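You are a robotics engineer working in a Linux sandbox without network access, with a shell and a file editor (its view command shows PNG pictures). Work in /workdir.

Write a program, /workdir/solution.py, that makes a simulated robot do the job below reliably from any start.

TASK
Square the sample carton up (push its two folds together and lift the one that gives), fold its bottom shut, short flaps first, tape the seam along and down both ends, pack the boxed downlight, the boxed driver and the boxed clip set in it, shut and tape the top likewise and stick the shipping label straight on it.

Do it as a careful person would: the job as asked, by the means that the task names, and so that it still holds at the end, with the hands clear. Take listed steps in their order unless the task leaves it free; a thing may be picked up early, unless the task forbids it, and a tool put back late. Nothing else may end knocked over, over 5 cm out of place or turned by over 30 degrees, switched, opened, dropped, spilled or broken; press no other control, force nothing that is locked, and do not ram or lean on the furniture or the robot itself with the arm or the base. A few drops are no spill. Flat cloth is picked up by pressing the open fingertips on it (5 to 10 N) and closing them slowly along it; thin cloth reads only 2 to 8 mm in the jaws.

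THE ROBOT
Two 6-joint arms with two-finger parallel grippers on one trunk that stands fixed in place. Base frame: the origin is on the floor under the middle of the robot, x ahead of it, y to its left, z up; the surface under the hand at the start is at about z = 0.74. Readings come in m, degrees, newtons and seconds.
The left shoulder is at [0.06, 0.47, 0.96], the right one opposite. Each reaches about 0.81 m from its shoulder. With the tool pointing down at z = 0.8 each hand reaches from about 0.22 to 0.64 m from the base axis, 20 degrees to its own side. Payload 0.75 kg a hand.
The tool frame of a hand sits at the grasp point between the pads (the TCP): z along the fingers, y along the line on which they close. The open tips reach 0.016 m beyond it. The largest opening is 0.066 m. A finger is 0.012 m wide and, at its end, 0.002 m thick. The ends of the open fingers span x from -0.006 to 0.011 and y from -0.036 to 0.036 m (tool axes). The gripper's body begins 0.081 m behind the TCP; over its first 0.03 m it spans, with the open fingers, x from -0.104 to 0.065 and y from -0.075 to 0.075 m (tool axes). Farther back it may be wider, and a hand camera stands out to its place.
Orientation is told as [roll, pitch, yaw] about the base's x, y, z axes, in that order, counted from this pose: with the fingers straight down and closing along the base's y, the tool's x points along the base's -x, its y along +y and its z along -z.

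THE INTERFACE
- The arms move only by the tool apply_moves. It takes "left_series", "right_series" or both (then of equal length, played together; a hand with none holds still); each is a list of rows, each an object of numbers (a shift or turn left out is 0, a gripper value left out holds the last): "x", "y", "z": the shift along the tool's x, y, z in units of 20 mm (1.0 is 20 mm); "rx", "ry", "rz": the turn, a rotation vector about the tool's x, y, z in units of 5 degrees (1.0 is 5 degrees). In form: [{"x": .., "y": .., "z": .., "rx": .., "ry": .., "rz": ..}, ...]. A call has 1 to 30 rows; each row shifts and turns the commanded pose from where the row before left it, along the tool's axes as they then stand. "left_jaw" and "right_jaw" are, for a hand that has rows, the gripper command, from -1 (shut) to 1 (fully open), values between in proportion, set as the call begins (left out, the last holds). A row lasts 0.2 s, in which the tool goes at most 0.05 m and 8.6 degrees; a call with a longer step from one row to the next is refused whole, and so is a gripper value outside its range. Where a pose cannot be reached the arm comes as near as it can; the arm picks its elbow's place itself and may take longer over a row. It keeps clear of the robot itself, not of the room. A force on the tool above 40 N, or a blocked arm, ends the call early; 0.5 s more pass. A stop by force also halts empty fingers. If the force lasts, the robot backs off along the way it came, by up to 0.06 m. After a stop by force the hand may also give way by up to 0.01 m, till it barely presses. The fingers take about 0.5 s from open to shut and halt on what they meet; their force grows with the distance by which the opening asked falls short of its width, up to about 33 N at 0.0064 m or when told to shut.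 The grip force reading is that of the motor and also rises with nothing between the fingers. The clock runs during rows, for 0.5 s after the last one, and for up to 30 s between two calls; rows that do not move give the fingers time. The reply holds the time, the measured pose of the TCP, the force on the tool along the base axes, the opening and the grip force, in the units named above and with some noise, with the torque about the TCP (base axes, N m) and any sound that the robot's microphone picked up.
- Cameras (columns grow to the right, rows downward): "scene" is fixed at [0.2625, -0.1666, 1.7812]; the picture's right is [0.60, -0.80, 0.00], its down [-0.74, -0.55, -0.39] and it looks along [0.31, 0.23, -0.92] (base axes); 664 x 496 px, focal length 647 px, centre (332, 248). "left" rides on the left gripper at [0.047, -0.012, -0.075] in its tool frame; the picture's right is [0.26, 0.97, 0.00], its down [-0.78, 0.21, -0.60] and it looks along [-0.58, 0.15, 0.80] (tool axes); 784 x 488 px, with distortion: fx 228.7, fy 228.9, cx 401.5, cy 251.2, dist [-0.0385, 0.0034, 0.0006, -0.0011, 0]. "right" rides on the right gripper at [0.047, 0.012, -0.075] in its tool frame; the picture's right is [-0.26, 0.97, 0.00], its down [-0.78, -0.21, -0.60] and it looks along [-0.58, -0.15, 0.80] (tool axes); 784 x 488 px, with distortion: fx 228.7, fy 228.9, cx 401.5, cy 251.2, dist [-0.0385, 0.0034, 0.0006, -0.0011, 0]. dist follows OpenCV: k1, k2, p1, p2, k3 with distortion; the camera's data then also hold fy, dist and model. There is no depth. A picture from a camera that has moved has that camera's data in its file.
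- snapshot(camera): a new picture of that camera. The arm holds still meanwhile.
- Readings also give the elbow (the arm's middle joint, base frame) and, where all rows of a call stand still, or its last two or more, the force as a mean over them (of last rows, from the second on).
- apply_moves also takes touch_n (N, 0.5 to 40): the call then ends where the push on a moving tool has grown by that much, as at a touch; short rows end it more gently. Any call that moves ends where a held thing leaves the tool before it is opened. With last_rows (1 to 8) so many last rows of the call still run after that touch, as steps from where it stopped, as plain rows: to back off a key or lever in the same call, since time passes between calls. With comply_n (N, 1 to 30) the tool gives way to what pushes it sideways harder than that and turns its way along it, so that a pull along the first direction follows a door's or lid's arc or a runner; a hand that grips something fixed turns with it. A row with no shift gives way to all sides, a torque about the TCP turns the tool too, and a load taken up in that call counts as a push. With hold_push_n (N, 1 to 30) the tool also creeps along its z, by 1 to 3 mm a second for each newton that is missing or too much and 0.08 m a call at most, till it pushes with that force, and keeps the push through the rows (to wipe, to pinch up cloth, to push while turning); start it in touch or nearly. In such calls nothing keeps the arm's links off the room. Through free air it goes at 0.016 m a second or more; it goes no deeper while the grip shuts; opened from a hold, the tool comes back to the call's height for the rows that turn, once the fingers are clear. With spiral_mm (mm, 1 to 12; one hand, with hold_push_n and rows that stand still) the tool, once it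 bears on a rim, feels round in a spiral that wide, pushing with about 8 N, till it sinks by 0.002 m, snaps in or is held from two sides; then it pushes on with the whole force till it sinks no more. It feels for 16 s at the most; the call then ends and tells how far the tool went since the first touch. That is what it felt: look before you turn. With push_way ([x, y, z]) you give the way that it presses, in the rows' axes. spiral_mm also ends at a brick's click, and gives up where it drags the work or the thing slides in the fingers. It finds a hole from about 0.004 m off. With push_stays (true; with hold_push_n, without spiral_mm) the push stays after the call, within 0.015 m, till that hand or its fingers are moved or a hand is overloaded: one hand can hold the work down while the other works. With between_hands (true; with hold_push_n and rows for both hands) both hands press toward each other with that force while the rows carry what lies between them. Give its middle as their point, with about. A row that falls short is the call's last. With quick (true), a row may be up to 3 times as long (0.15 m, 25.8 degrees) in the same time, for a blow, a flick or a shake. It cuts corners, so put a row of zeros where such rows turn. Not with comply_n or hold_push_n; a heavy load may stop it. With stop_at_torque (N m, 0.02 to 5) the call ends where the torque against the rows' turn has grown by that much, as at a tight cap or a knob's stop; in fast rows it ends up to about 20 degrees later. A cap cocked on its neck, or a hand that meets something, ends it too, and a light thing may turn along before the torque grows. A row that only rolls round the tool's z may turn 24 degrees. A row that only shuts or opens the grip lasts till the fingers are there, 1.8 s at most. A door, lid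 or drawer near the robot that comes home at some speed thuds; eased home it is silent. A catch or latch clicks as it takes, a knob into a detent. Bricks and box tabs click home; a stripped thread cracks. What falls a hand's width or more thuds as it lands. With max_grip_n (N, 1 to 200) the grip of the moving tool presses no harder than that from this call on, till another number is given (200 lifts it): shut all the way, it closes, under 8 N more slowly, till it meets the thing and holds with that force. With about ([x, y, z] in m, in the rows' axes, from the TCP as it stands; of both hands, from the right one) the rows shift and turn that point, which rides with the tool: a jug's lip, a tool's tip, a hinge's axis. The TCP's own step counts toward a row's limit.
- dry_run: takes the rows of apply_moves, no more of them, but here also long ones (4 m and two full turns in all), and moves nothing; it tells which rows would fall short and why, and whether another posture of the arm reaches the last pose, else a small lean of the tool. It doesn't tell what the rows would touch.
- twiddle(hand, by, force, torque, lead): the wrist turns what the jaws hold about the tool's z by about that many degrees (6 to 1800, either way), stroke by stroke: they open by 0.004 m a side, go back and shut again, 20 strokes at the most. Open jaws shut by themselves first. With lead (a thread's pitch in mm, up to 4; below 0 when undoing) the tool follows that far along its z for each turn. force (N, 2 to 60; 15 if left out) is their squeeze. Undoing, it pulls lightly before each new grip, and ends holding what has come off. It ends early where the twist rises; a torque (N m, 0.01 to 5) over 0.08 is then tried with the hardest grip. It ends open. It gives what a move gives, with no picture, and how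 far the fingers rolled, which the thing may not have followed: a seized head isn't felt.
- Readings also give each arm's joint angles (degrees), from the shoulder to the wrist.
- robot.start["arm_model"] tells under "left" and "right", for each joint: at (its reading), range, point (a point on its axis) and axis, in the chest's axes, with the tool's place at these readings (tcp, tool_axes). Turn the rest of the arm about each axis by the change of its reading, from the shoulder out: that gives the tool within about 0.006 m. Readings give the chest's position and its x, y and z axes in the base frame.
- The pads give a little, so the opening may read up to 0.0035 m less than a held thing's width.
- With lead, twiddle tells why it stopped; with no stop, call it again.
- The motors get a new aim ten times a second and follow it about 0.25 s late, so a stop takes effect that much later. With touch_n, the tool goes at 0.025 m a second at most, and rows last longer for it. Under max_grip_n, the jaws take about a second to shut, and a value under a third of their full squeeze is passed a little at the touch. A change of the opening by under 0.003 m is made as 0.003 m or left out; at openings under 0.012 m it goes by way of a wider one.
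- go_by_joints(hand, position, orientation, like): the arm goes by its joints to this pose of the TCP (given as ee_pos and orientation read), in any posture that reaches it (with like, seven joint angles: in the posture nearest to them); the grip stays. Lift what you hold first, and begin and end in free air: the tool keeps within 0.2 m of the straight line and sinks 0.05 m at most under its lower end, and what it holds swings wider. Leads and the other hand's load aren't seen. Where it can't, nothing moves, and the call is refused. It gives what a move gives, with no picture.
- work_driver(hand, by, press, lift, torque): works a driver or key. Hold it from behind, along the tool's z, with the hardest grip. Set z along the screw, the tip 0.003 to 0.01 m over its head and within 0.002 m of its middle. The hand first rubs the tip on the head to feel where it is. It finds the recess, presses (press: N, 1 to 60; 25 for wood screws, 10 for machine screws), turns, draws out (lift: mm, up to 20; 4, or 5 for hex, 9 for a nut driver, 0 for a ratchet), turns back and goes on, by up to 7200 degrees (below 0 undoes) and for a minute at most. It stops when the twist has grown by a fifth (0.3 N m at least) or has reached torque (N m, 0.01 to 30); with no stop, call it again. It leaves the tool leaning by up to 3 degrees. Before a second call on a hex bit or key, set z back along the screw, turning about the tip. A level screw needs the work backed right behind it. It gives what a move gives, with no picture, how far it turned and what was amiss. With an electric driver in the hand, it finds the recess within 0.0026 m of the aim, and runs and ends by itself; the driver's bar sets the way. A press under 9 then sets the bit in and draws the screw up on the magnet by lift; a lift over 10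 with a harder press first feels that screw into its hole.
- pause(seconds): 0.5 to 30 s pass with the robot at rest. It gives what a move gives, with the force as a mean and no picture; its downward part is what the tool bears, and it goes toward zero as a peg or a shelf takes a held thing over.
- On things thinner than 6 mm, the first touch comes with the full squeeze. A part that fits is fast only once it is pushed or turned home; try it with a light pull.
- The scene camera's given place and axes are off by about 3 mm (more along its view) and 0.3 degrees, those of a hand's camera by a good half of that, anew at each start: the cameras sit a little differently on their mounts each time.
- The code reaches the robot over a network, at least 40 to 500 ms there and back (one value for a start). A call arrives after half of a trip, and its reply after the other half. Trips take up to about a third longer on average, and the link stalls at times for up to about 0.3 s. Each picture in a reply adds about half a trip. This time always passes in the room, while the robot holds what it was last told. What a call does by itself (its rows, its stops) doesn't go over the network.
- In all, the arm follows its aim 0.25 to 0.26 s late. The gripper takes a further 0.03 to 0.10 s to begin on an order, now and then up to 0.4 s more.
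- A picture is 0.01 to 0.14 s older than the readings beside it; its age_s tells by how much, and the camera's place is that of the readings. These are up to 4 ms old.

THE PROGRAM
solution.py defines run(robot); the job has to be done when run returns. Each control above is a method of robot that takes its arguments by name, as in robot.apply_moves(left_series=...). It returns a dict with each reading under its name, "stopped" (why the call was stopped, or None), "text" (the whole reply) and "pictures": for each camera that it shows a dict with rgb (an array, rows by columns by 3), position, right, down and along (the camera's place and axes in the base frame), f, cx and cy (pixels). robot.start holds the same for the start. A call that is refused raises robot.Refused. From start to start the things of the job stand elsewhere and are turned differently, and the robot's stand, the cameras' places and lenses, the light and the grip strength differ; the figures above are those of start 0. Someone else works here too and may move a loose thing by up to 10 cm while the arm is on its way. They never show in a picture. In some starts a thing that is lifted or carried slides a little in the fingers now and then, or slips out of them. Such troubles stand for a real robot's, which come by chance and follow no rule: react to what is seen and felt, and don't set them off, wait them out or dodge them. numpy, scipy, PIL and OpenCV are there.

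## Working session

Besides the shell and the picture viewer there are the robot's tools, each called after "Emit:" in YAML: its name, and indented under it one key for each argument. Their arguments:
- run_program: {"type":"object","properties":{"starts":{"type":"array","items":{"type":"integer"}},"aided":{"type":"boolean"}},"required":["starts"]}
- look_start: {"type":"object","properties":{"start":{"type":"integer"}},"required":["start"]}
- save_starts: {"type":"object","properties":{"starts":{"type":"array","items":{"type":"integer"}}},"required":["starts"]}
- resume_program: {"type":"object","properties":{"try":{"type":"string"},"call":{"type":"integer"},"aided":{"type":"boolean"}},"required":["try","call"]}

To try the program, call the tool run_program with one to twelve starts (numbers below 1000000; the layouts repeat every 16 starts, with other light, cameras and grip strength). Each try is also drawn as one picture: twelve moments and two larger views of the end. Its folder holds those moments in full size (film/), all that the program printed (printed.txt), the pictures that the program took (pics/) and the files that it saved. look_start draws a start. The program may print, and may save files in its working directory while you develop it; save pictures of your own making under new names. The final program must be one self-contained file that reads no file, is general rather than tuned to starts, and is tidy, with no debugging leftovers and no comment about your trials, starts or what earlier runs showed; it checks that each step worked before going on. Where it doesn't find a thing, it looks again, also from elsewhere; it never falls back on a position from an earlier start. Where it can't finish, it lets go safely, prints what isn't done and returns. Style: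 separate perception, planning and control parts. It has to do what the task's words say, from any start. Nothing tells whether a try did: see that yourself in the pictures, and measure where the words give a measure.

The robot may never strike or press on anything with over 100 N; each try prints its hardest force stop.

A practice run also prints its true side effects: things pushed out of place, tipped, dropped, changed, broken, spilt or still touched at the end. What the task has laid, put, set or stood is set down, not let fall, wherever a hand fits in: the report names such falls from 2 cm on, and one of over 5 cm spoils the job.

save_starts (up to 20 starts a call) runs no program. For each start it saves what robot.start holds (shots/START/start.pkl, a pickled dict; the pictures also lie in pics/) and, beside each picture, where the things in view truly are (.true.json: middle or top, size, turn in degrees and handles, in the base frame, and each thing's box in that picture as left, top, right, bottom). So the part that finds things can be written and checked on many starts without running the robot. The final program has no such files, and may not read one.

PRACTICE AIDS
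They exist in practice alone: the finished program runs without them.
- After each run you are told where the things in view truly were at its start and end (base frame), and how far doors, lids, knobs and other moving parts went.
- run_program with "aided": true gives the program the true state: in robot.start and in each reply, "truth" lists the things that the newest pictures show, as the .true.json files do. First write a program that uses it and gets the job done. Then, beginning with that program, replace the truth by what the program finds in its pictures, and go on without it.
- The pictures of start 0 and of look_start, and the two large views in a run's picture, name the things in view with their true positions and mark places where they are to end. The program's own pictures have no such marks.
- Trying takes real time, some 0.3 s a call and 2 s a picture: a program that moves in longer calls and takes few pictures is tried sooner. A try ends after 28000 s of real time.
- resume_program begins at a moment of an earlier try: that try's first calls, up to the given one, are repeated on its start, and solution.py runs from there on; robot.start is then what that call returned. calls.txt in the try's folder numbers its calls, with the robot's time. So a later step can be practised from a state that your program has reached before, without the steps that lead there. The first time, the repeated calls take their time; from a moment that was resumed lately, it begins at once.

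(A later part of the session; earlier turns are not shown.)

View /workdir/pics/m.png

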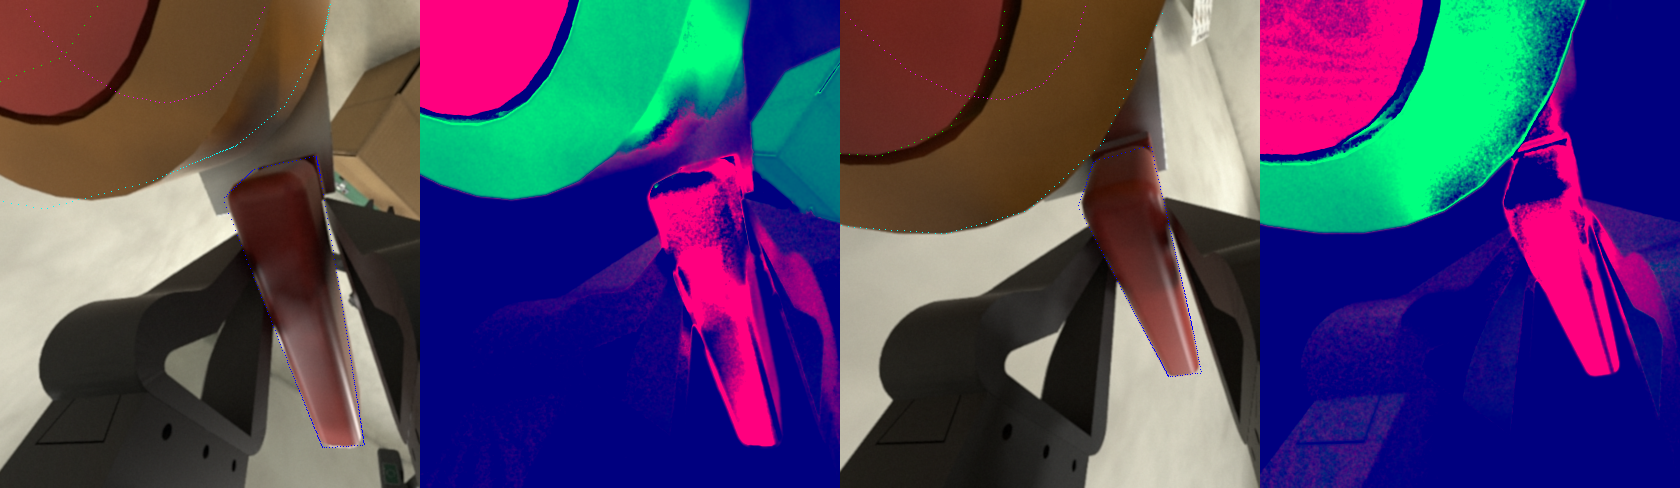

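```bash
cd /workdir; ls dev dev/src; wc dev/src/*
```

```text
dev:
__pycache__
base.py
boxpnp.py
build.py
cam.py
cmodel.py
dry.py
dry_more.py
ed.py
exp
final.py
fitcore.py
harness.py
ident.py
ident2.py
ident3.py
kin.py
layouts.json
layouts.py
logs.sh
mont.py
off.py
out.sh
prog.py
rig0.py
search_tape.py
src
st2.py
st3.py
state
t1.py
t_cal.py
t_find.py
t_sag.py

dev/src:
10_geometry.py
20_shapes.py
30_perception.py
40_planning.py
42_plan_room.py
44_plan_carton.py
46_plan_flaps.py
47_plan_tape.py
50_control.py
60_job.py
  213   971  7872 dev/src/10_geometry.py
  199  1186  9169 dev/src/20_shapes.py
  485  3031 24952 dev/src/30_perception.py
   53   318  2485 dev/src/40_planning.py
  176  1057  8262 dev/src/42_plan_room.py
  128   953  6570 dev/src/44_plan_carton.py
   57   391  2670 dev/src/46_plan_flaps.py
   36   227  1647 dev/src/47_plan_tape.py
  214  1108 10642 dev/src/50_control.py
  364  1766 18114 dev/src/60_job.py
 1925 11008 92383 total
```

```bash
cd /workdir; cat solution.py; cat dev/harness.py; cat /tmp/v.py
```

```text
import sys; sys.path.insert(0,'/workdir/dev')
import harness
from prog import *
def f(job,dev,mark):
    rig=job.rig; F=job.carton.frame
    job.take_gun(); job.see_held_gun()
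    W=LENGTH/2+BOARD+ROLLER_RADIUS
    rig.move(right=[F@rolling(-W-0.04,0.02,100),F@rolling(-W-0.015,-0.05,100)]); job.see_held_gun()
    rig.move(right=[F@rolling(-W-0.01,-0.05,100)],settle=True)
    dev.gun(job,'ready'); mark('ready')
    for k,force in enumerate((1,1.5,2,2.5,3,3,3.5,3.5,4,4)):
        rig.move(right=[F@rolling(-W,-0.05+0.012*(k%2),100,(force,0))],speed=0.02); job.see_held_gun(); dev.gun(job,'w%.1f'%force)
def run(robot): harness.run(robot,extra=f)
"""Development harness: logs, truth, and job state at step boundaries (for resume_program)."""
import sys,os,pickle,glob,time,traceback,builtins
sys.path.insert(0,'/workdir/dev')
import numpy as np, prog, cmodel
from prog import *
np.set_printoptions(suppress=True,linewidth=220,precision=1)
class Robot:
    def __init__(s,robot,dev): s._r,s._d=robot,dev; s.start=robot.start; s.Refused=robot.Refused
    def __getattr__(s,n):
        f=getattr(s._r,n); d=s._d
        def call(**k):
            d.calls+=1
            try: r=f(**k)
            except s.Refused as e: d.log('REFUSED',n,str(e)[:300]); raise
            d.last=r
            if 'time_s' in r: d.time=r['time_s']
            if r.get('truth') and r.get('pictures'): d.merge(r['truth'])
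            if r.get('heard'): d.log('HEARD',r['heard'])
            if r.get('stopped'): d.log('STOPPED',r['stopped'][:300])
            odd=[l for l in r['text'].split('\n') if not any(w in l.split(':')[0] for w in ('time_s','ee_pos','orientation','force','torque','opening','joint','elbow','chest','heard','stopped'))]
            if odd and n!='snapshot': d.log('TEXT',n,' | '.join(odd)[:400])
            return r
        return call
class Dev:
    def __init__(s): s.calls=0; s.time=0; s.ang={}; s.known={}; s.cp=None; s.views=[]; s.moves=[]; s.gauge=np.zeros(3)
    def log(s,*a):
        with open('log.txt','a') as f: builtins.print('%d/%.0f'%(s.calls,s.time),*a,file=f)
    def merge(s,truth):
        old=s.known.get('sample carton'); s.known.update({t['name']:t for t in truth}); cp=cmodel.cpose(truth,s.ang); new=s.known.get('sample carton')
        if cp is None and s.cp and old and new is not old: cp=(np.array(new['centre']),turn(Z,new.get('yaw',0)-old.get('yaw',0))@s.cp[1],-1)
        s.cp=cp or s.cp
    def saw(s,rig,view):
        s.views.append(dict(call=s.calls,camera=view.camera,truth=s.last.get('truth'),ang=dict(s.ang),cp=s.cp,arms={h:(a.joints,a.opening) for h,a in rig.arms.items()}))
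        view.call=s.calls
        if view.camera in HANDS: a=rig.arms[view.camera]; s.moves.append((a.hand,a.led,a.joints,a.heading,a.planned,norm(a.push)+norm(a.twist)+a.weight,-s.calls,np.r_[a.force,a.torque]))
    def moved(s,rig,arms,settle):
        for a in arms: s.moves.append((a.hand,a.led,a.joints,a.heading,a.planned,norm(a.push)+norm(a.twist)+a.weight,s.calls,np.r_[a.force,a.torque]))
    def true_carton(s):
        """middle, axes (length, width, toward top)"""
        o,R,_=s.cp; th=s.ang.get('th',2); return o+R@np.array([0,-0.085*cos(th),0.00175+0.085*sin(th)]),np.column_stack([R[:,1],R[:,2],R[:,0]])
    def carton(s,job,tag):
        c=getattr(job,'carton',None); t=''
        if c is not None: t='est %s yaw %.1f th %.0f up %s'%((c.frame.origin*1000).round().astype(int),c.frame.yaw%180,c.corner,c.upper.round().astype(int))
        if s.cp:
            m,A=s.true_carton(); t+=' | true %s yaw %.1f top %s %s'%((m*1000).round().astype(int),bearing(A[:,0])%180,(A[:,2]*100).round().astype(int),' '.join('%s=%.0f'%kv for kv in sorted(s.ang.items()) if abs(kv[1])>1.5))
        s.log('C',tag,t)
    def peek(s,job,tag,*keys,cam='scene',hands=True):
        """an extra picture, only to log the truth"""
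        job.rig.look(cam); s.carton(job,tag) if not keys else s.things(tag,*keys)
        if hands: s.hands(job)
    def hands(s,job,tag=''):
        s.log('   ',tag,*['%s %s miss %s F %s op %.0f q %s |'%(h[0],(a.pose.origin*1000).round().astype(int),(a.aim.offset_to(a.pose)*[1e3,1e3,1e3,1,1,1]).round().astype(int),a.force.round().astype(int),a.opening*1000,a.joints.round().astype(int)) for h,a in job.rig.arms.items() if norm(a.planned-PARKED)>5])
    def springs(s,a):
        P=Posture(a.hand,a.joints); t=-P.jacobian(P.tcp.origin).T@np.r_[a.force,a.torque]; d=a.led-a.joints-a.springs(a.joints,ZERO,ZERO)
        s.log('   K',a.hand[0],'F',a.force,'tau',t,'dq',d,'K',(t/np.radians(d)).round())
    def gun(s,job,tag,cams=('scene',)):
        """true roller and true in-hand turn against what the program believes, in the carton's frame"""
        for c in cams: job.rig.look(c)
        a=job.right; t=s.known['red tape gun']; G=a.pose@Frame(-ROLLER); c=np.array(t['centre']); d=unit(np.array(t['handles'][0])-c); w=np.degrees(cross(unit(G.axes@[-0.094,-0.017,0]),d))
        R=spin(w)@G.axes; m,A=s.true_carton(); F=standing(*m,job.carton.frame.yaw+wrap(bearing(A[:,0])-job.carton.frame.yaw,180)); E=job.carton.frame
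        s.log('G',tag,'true',(1000*(F.local(c+R@ROLLER)-LID*Z)).round().astype(int),'est',(1000*(E.local(a.pose.origin)-LID*Z)).round().astype(int),'aim',(1000*(E.local(a.aim.origin)-LID*Z)).round().astype(int),'turn',w@G.axes,'F',(a.force@E.axes).round().astype(int),'tw %.2f op %.1f'%(a.torque@a.tcp.axes[:,2],a.opening*1000),'box',(m*1000).round().astype(int),'%.0f'%F.yaw,'q',a.joints.round().astype(int))
    def things(s,tag,*keys):
        s.log('T',tag,*['%s %s yaw %s tilt %s'%(n,(np.array(t.get('centre',t.get('top')))*1000).round().astype(int),t.get('yaw'),t.get('tilt')) for n,t in s.known.items() if any(k in n for k in keys)])
    def key(s,r): return np.r_[r['time_s'],r['left_ee_pos'],r['right_ee_pos']]
    def mark(s,job,index,name):
        job.rig.call('pause',seconds=0.5); robot=job.rig.robot; job.rig.robot=None
        pickle.dump((job,index,{k:v for k,v in s.__dict__.items() if k not in('last','views','moves')}),open('/workdir/dev/state/%s.pkl'%'_'.join('%.4f'%v for v in s.key(s.last)),'wb'))
        job.rig.robot=robot; s.log('=== MARK before',name)
    def resume(s,start):
        best=None
        for f in sorted(glob.glob('/workdir/dev/state/*.pkl'),key=os.path.getmtime):
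            d=np.abs(np.array([float(v) for v in os.path.basename(f)[:-4].split('_')])-s.key(start)); e=d[0]/1.0+d[1:].max()/0.002
            if d[0]<5 and (best is None or e<=best[0]+0.02): best=(e,f)
        job,index,d=pickle.load(open(best[1],'rb')); s.__dict__.update(d); s.log('RESUMED %.2f'%best[0]); return job,index
def run(robot,until=None,extra=None,skip=False):
    dev=prog.DEV=Dev(); t0=time.time(); wrapped=Robot(robot,dev)
    if robot.start.get('truth'): dev.merge(robot.start['truth'])
    if robot.start['time_s']>0: job,index=dev.resume(robot.start); job.rig.robot=wrapped
    else: job,index=Job(wrapped),0
    first=index
    try:
        while not skip and index<len(job.steps()):
            step=job.steps()[index]
            if step.__name__==until: break
            step(); index+=1
            dev.mark(job,index,job.steps()[index].__name__ if index<len(job.steps()) else 'end')
        if extra: extra(job,dev,lambda name:dev.mark(job,index,name))
    except Exception: dev.log('EXC',''.join(traceback.format_exc().splitlines(True)[-9:]))
    job.rig.robot=None
    pickle.dump(dict(job=job,views=dev.views,moves=dev.moves),open('dev.pkl','wb'))
    dev.log('END real %.0f s'%(time.time()-t0))
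from off import *
class D: pass
prog.DEV=D(); ims=[]
for run,idx in (('064',(-1,)),('062',(-2,)),):
  r=Run(run)
  for i in idx:
    v=r.view(len(r.meta)+i)
    G=r.cal.true_tcp('right',v.arms['right'][0])@GUN_GRIP.inverse()
    g=fit_held_gun(v,G,GUN_GRIP.origin); f=prog.DEV.fit
    print(f.numbers*[1e3,1e3,1e3,1,1,1],f.doubt*[1e3,1e3,1e3,1,1,1],f.matched,f.expected,v.level,v.tint)
    g=G@Frame(GUN_GRIP.origin)@Frame().nudged(f.numbers)@Frame(-GUN_GRIP.origin)
    t={x['name']:x for m in r.meta for x in m['truth']}['red tape gun']; print(1000*(g.origin-t['centre']),1000*(g.at([-.094,-.017,0])-t['handles'][0]))
    ims+=[draw(v,*gun_parts(g))[:,100:520]]
    lay=[v.layer(c) for c in (GLOSSY_RED,TAPE)]
    ims.append((np.dstack([lay[0][0],lay[1][0],lay[0][1]*0.5])*255).astype('u1')[:,100:520])
sheet(ims,4)
```

```bash
cd /workdir; cat dev/src/10_geometry.py dev/src/20_shapes.py
```

```text
"""Squares up the sample carton, shuts and tapes it round the three boxes, and labels it.

The parts, in this order: geometry, the robot's and the things' shapes, perception, planning,
control, and the steps of the job. Units are metres, degrees, newtons and seconds.
"""
import itertools
import math
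from dataclasses import dataclass, field, replace

import cv2
import numpy as np
from scipy.ndimage import map_coordinates
from scipy.optimize import least_squares
from scipy.spatial.transform import Rotation


class Trouble(Exception):
    """A step cannot go on as planned."""


class OutOfReach(Trouble):
    """An arm cannot take a pose or follow a path."""


# ======================================================================================
# Geometry
# ======================================================================================

X, Y, Z = np.eye(3)
ZERO = np.zeros(3)
TABLE = 0.74


def sin(angle):
    return math.sin(math.radians(angle))


def cos(angle):
    return math.cos(math.radians(angle))


def norm(vector):
    return float(np.linalg.norm(vector))


def unit(vector):
    return np.asarray(vector, float) / norm(vector)


def cross(a, b):
    return np.array([a[1] * b[2] - a[2] * b[1], a[2] * b[0] - a[0] * b[2], a[0] * b[1] - a[1] * b[0]])


def wrap(angle, period=360.0):
    return (angle + period / 2) % period - period / 2


def bearing(vector):
    return math.degrees(math.atan2(vector[1], vector[0]))


def level(angle):
    """The horizontal direction with this bearing."""
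    return np.array([cos(angle), sin(angle), 0.0])


def turn(axis, angle):
    """The rotation by an angle about a unit axis."""
    x, y, z = axis
    k = np.array([[0, -z, y], [z, 0, -x], [-y, x, 0]])
    return np.eye(3) + sin(angle) * k + (1 - cos(angle)) * k @ k


def spin(vector):
    """The rotation that a rotation vector stands for."""
    angle = norm(vector)
    return turn(np.asarray(vector) / angle, angle) if angle > 1e-9 else np.eye(3)


def rotvec(rotation):
    return Rotation.from_matrix(rotation).as_rotvec(degrees=True)


def axes_along(z, x):
    """Axes with this z, and with an x as near to the given one as can be."""
    z = unit(z)
    y = unit(cross(z, x))
    return np.column_stack([cross(y, z), y, z])


class Frame:
    """A place with axes (as columns). As a hand's aim it may carry a force and a torque to exert."""

    def __init__(self, origin=ZERO, axes=np.eye(3), push=ZERO, twist=ZERO):
        self.origin, self.axes = np.array(origin, float), np.array(axes, float)
        self.push, self.twist = np.array(push, float), np.array(twist, float)

    def __matmul__(self, inner):
        return Frame(self.at(inner.origin), self.axes @ inner.axes, self.axes @ inner.push, self.axes @ inner.twist)

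    @property
    def yaw(self):
        return bearing(self.axes[:, 0])

    def at(self, local):
        return self.origin + np.asarray(local, float) @ self.axes.T

    def local(self, point):
        return (np.asarray(point, float) - self.origin) @ self.axes

    def inverse(self):
        return Frame(-self.origin @ self.axes, self.axes.T)

    def shifted(self, shift):
        return Frame(self.origin + shift, self.axes, self.push, self.twist)

    def turned(self, rotation):
        return Frame(self.origin, rotation @ self.axes, self.push, self.twist)

    def nudged(self, change):
        """Shifted by the first three numbers and turned by the last three."""
        return self.shifted(change[:3]).turned(spin(change[3:]))

    def pushing(self, push=ZERO, twist=ZERO):
        return Frame(self.origin, self.axes, push, twist)

    def offset_to(self, other):
        return np.r_[other.origin - self.origin, rotvec(other.axes @ self.axes.T)]

    def blend(self, other, share):
        return self.nudged(share * self.offset_to(other)).pushing(
            self.push + share * (other.push - self.push), self.twist + share * (other.twist - self.twist))


def standing(x, y, z, yaw):
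    return Frame([x, y, z], turn(Z, yaw))


class Solids:
    """A set of blocks, each given as its centre, its axes and its half sizes."""

    def __init__(self, blocks):
        self.centres, self.axes, self.halves = (np.array(part, float) for part in zip(*blocks))

    def __add__(self, other):
        return Solids(self.blocks() + other.blocks())

    def blocks(self):
        return list(zip(self.centres, self.axes, self.halves))

    def placed(self, frame):
        return Solids(zip(frame.at(self.centres), frame.axes @ self.axes, self.halves))

    def points(self, which, local):
        """Points given by a block's number and by coordinates from -1 to 1 within it."""
        return self.centres[which] + np.einsum("nij,nj->ni", self.axes[which], local * self.halves[which])

    def skin(self, spacing=0.02):
        """Points spread over the blocks' faces."""
        points = []
        for centre, axes, half in self.blocks():
            grid = np.array(list(itertools.product(*(np.linspace(-1, 1, int(2 * h / spacing) + 2) for h in half))))
            points.append(centre + (grid[np.abs(grid).max(1) == 1] * half) @ axes.T)
        return np.vstack(points)

    def distance(self, points):
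        """How far each point is from the nearest block; below zero inside one."""
        beyond = np.abs(np.einsum("nbi,bij->nbj", points[:, None] - self.centres, self.axes)) - self.halves
        return (np.linalg.norm(np.maximum(beyond, 0), axis=2) + np.minimum(beyond.max(2), 0)).min(1)

    def hits(self, eye, rays):
        """How far each ray from the eye goes till it meets a block; infinite where it meets none."""
        start = np.einsum("bij,bi->bj", self.axes, eye - self.centres)
        way = np.einsum("bij,ni->nbj", self.axes, rays)
        way = np.where(np.abs(way) < 1e-12, 1e-12, way)
        a, b = (-self.halves - start) / way, (self.halves - start) / way
        near, far = np.minimum(a, b).max(2), np.maximum(a, b).min(2)
        return np.where((near < far) & (near > 0), near, np.inf).min(1)

    def outline(self, eye, spacing, gap):
        """Samples of the outline seen from the eye, as arguments for points(), and the way out at each.

        Spacing and gap are angles of view, in radians; a slit narrower than the gap is no outline.
        """
        which, local, outward = [], [np.zeros((0, 3))], []
        for n, (centre, axes, half) in enumerate(self.blocks()):
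            e = (eye - centre) @ axes
            for k, si, sj in itertools.product(range(3), (-1, 1), (-1, 1)):
                i, j = (k + 1) % 3, (k + 2) % 3
                count = int(2 * half[k] / (spacing * max(norm(e), 0.1)))
                if count and (si * e[i] > half[i]) != (sj * e[j] > half[j]):
                    u = np.zeros((count, 3))
                    u[:, i], u[:, j], u[:, k] = si, sj, (2 * np.arange(count) + 1) / count - 1
                    out = cross(u[0] * half - e, np.eye(3)[k])
                    which += [n] * count
                    local.append(u)
                    outward += [axes @ unit(out * math.copysign(1, out[i] * si + out[j] * sj))] * count
        which, local, outward = np.array(which, int), np.vstack(local), np.reshape(outward, (-1, 3))
        rays = self.points(which, local) - eye
        rays /= np.linalg.norm(rays, axis=1)[:, None]
        free = np.all([np.isinf(self.hits(eye, rays + k * gap * outward)) for k in (0.15, 1.0, 2.5)], axis=0)
        return which[free], local[free], outward[free]


def block(low, high):
    low, high = np.array(low, float), np.array(high, float)
    return (low + high) / 2, np.eye(3), (high - low) / 2


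def disc(x, y, radius, low, high, count=8):
    """An upright cylinder, as blocks that make a polygon."""
    half = [radius, radius * math.tan(math.pi / 2 / count), (high - low) / 2]
    return [([x, y, (low + high) / 2], turn(Z, 180 * k / count), half) for k in range(count)]


# ======================================================================================
# The robot's shape
# ======================================================================================

HANDS = ("left", "right")
SIDE = {"left": 1.0, "right": -1.0}
DOWN = np.diag([-1.0, 1.0, -1.0])
UPPER_ARM, FOREARM, WRIST_TO_TCP = np.array([0.0595, 0.0, 0.3]), 0.3, 0.2
JOINT_RANGES = np.array([[-175, 175], [-104, 70], [24, 178], [-175, 175], [-105, 126], [-175, 175]], float)
WIDEST = 0.066
FINGERTIP = Frame([0.0, 0.0, 0.015])


def leaning(toward, lean, yaw=0.0):
    """The axes of a hand that points down, is turned by the yaw, and leans its body toward a bearing."""
    return turn(level(toward + 90), lean) @ turn(Z, yaw) @ DOWN


def shoulder(hand):
    return np.array([0.06, 0.47 * SIDE[hand], 0.96])


class Posture:
    """Where an arm's parts are at given joint angles."""

    def __init__(self, hand, joints):
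        s = SIDE[hand]
        waist = turn(Z, -s * joints[0])
        forearm = waist @ turn(Y, joints[1] + joints[2])
        rolled = forearm @ turn(Z, -s * joints[3])
        axes = rolled @ turn(Y, joints[4]) @ turn(Z, -s * joints[5])
        self.shoulder = shoulder(hand)
        self.elbow = self.shoulder + waist @ turn(Y, joints[1]) @ UPPER_ARM
        self.wrist = self.elbow + FOREARM * forearm[:, 2]
        self.tcp = Frame(self.wrist + WRIST_TO_TCP * axes[:, 2], axes)
        self.hinges = np.array([-s * Z, waist[:, 1], waist[:, 1], -s * forearm[:, 2], rolled[:, 1], -s * axes[:, 2]])

    def jacobian(self, point):
        """How a point of the hand shifts and turns for a radian of each joint."""
        pivots = np.array([self.shoulder] * 2 + [self.elbow] + [self.wrist] * 3)
        return np.vstack([np.cross(self.hinges, point - pivots).T, self.hinges.T])


def joint_solutions(hand, tcp):
    """The joint angles that give this pose, one set for each way of bending the wrist."""
    s, upper = SIDE[hand], norm(UPPER_ARM)
    wrist = tcp.at([0, 0, -WRIST_TO_TCP]) - shoulder(hand)
    span = norm(wrist)
    if not 0.05 < span < upper + FOREARM:
        return []
    crook = math.degrees(math.atan2(UPPER_ARM[0], UPPER_ARM[2]))
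    lift = math.degrees(math.atan2(norm(wrist[:2]), wrist[2])
                        - math.acos((upper ** 2 + span ** 2 - FOREARM ** 2) / (2 * upper * span))) - crook
    bend = 180 + crook - math.degrees(math.acos((upper ** 2 + FOREARM ** 2 - span ** 2) / (2 * upper * FOREARM)))
    m = (turn(Z, bearing(wrist)) @ turn(Y, lift + bend)).T @ tcp.axes
    nod, roll, last = math.degrees(math.acos(np.clip(m[2, 2], -1, 1))), bearing(m[:, 2]), bearing([-m[2, 0], m[2, 1]])
    return [np.array([-s * bearing(wrist), lift, bend, wrap(flip - s * roll), sign * nod, wrap(flip - s * last)])
            for flip, sign in ((0, 1), (180, -1))]


def joint_margin(joints):
    return float(min((joints - JOINT_RANGES[:, 0]).min(), (JOINT_RANGES[:, 1] - joints).min()))


def hand_solids(opening):
    """The hand in its tool frame: fingers, rail, body, cameras and wrist."""
    blocks = [block([-0.027, -0.077, -0.103], [0.027, 0.077, -0.078]),
              block([-0.043, -0.02, -0.14], [0.01, 0.02, -0.1]),
              block([-0.12, -0.028, -0.143], [-0.06, 0.028, -0.1]),
              block([0.04, -0.025, -0.098], [0.064, 0.025, -0.076]),
              block([-0.04, -0.04, -0.23], [0.04, 0.04, -0.14])]
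    for side, (low, high, wide, thick) in itertools.product(
            (-1, 1), ((0.005, 0.015, 0.007, 0.005), (-0.01, 0.005, 0.011, 0.01),
                      (-0.03, -0.01, 0.018, 0.017), (-0.078, -0.03, 0.028, 0.027))):
        blocks.append(([0, side * (opening + thick) / 2, (low + high) / 2], np.eye(3),
                       [wide, thick / 2, (high - low) / 2]))
    return Solids(blocks)


def arm_solids(hand, joints, opening):
    posture = Posture(hand, joints)
    links = [((a + b) / 2, axes_along(b - a, posture.hinges[1]), [thick, thick, norm(b - a) / 2])
             for a, b, thick in ((posture.shoulder, posture.elbow, 0.045), (posture.elbow, posture.wrist, 0.035))]
    return hand_solids(opening).placed(posture.tcp) + Solids(links)


# ======================================================================================
# The things' shapes
# ======================================================================================

LENGTH, WIDTH, BOARD, FLAP, FLAP_INSET = 0.24, 0.17, 0.0035, 0.086, 0.003
SHORT_HINGE, LONG_HINGE = 0.047, 0.0505
LID = LONG_HINGE + BOARD
SHORT, LONG = slice(0, 2), slice(2, 4)


@dataclass
class Carton:
    """The carton about its middle: x along its length, y along its width, z toward its upper end.

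    Flaps are counted +x, -x (short) and +y, -y (long); each has an angle from 0 (in line with its
    wall) to 90 (shut). The corner angle is 90 when the carton is square and near 0 when it is flat.
    """
    frame: Frame
    corner: float = 90.0
    upper: np.ndarray = field(default_factory=lambda: np.zeros(4))
    lower: np.ndarray = field(default_factory=lambda: np.zeros(4))

    @property
    def ground(self):
        """For a carton that lies: the frame under the middle of its lowest wall, y along its length."""
        middle = self.frame.at(self.walls()[3][0])
        return standing(*middle[:2], TABLE, self.frame.yaw - 90)

    def walls(self):
        """For each wall: the middle of its inner face, its outward normal, length and half height."""
        slant = np.array([-cos(self.corner), sin(self.corner), 0.0])
        end = cross(slant, Z)
        return [(X * LENGTH / 2, end, WIDTH, SHORT_HINGE), (-X * LENGTH / 2, -end, WIDTH, SHORT_HINGE),
                (slant * WIDTH / 2, Y, LENGTH, LONG_HINGE), (-slant * WIDTH / 2, -Y, LENGTH, LONG_HINGE)]

    def solids(self):
        blocks = []
        for (middle, out, length, height), upper, lower in zip(self.walls(), self.upper, self.lower):
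            along = cross(Z, out)
            blocks.append((middle + out * BOARD / 2, np.column_stack([out, along, Z]),
                           [BOARD / 2, length / 2, LONG_HINGE]))
            for up, angle in ((Z, upper), (-Z, lower)):
                way, face = up * cos(angle) - out * sin(angle), out * cos(angle) + up * sin(angle)
                blocks.append((middle + up * height + way * FLAP / 2 + face * BOARD / 2,
                               np.column_stack([face, along, way]), [BOARD / 2, length / 2 - FLAP_INSET, FLAP / 2]))
        return Solids(blocks).placed(self.frame)


def lying_carton(x, y, yaw, corner):
    """The carton on a long wall, with that wall's middle at x, y and the length along the yaw."""
    axes = np.column_stack([level(yaw), Z, cross(level(yaw), Z)])
    middle = Frame([x, y, TABLE + BOARD], axes).at(np.array([-cos(corner), sin(corner), 0]) * WIDTH / 2)
    return Carton(Frame(middle, axes), corner)


def flat_carton(x, y, yaw):
    """The carton as it comes, folded flat, with its middle at x, y."""
    return lying_carton(*(np.array([x, y]) + level(yaw)[:2] * WIDTH / 2), yaw, 2.0)


def upright_carton(x, y, yaw, corner=90.0, upper=(0, 0, 0, 0), closed_below=False):
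    """The carton on end: on the edges of its lower flaps, or on these flaps shut."""
    height = TABLE + (LID if closed_below else LONG_HINGE + FLAP)
    return Carton(standing(x, y, height, yaw), corner, np.array(upper, float), np.full(4, 90.0 * closed_below))


BOX_SIZES = {"downlight": (0.165, 0.055, 0.042), "driver": (0.12, 0.046, 0.032), "clip set": (0.075, 0.05, 0.03)}


@dataclass
class Box:
    """A box about its middle, x along its length; its size is given as it lies."""
    frame: Frame
    size: np.ndarray

    @property
    def floor(self):
        return self.frame.origin[2] - self.size[2] / 2

    def solids(self):
        return Solids([(self.frame.origin, self.frame.axes, self.size / 2)])


def lying_box(size, x, y, yaw, floor=TABLE):
    return Box(standing(x, y, floor + size[2] / 2, yaw), np.array(size))


# The tape gun about the middle of its bulk: x from handle to roller, y toward the roll, z across the tape.
GUN_HALF_WIDTH = 0.029
ROLLER, ROLLER_RADIUS = np.array([0.1425, -0.0515, 0.0]), 0.011
ROLL = (0.0365, 0.0102)
GUN_HANDLE = Solids([block([-0.152, -0.0264, -0.0147], [-0.024, -0.006, 0.0147])])
GUN_HUBS = [Solids(disc(*ROLL, 0.036, z - 0.0005, z + 0.0005)) for z in (0.025, -0.025)]
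GUN_ROLL = Solids(disc(*ROLL, 0.053, -0.025, 0.025))
GUN_BULK = GUN_HANDLE + GUN_ROLL + Solids([block([-0.03, -0.03, -0.029], [0.09, 0.01, 0.025]),
                                           block([0.09, -0.063, -0.029], [0.154, -0.015, 0.027])])


def lying_gun(x, y, yaw, over=False):
    return Frame([x, y, TABLE + GUN_HALF_WIDTH], turn(Z, yaw) @ turn(X, 180 * over))


# The label about its middle, x pointing along it toward its feeder.
LABEL_HALF = np.array([0.057, 0.038, 0.0002])
LABEL = Solids([block(-LABEL_HALF, LABEL_HALF)])
FEEDER_HEIGHT = 0.075
FEEDER = Solids([block([-0.034, -0.06, -FEEDER_HEIGHT], [0.086, 0.06, 0.0])])

# The leaflet about the middle of its foot; it leans back along x.
LEAFLET_HALF = 0.21
LEAFLET = Solids([block([0.0, -LEAFLET_HALF, 0.0], [0.05, LEAFLET_HALF, 0.32])]).placed(Frame(axes=turn(Y, 33)))
```

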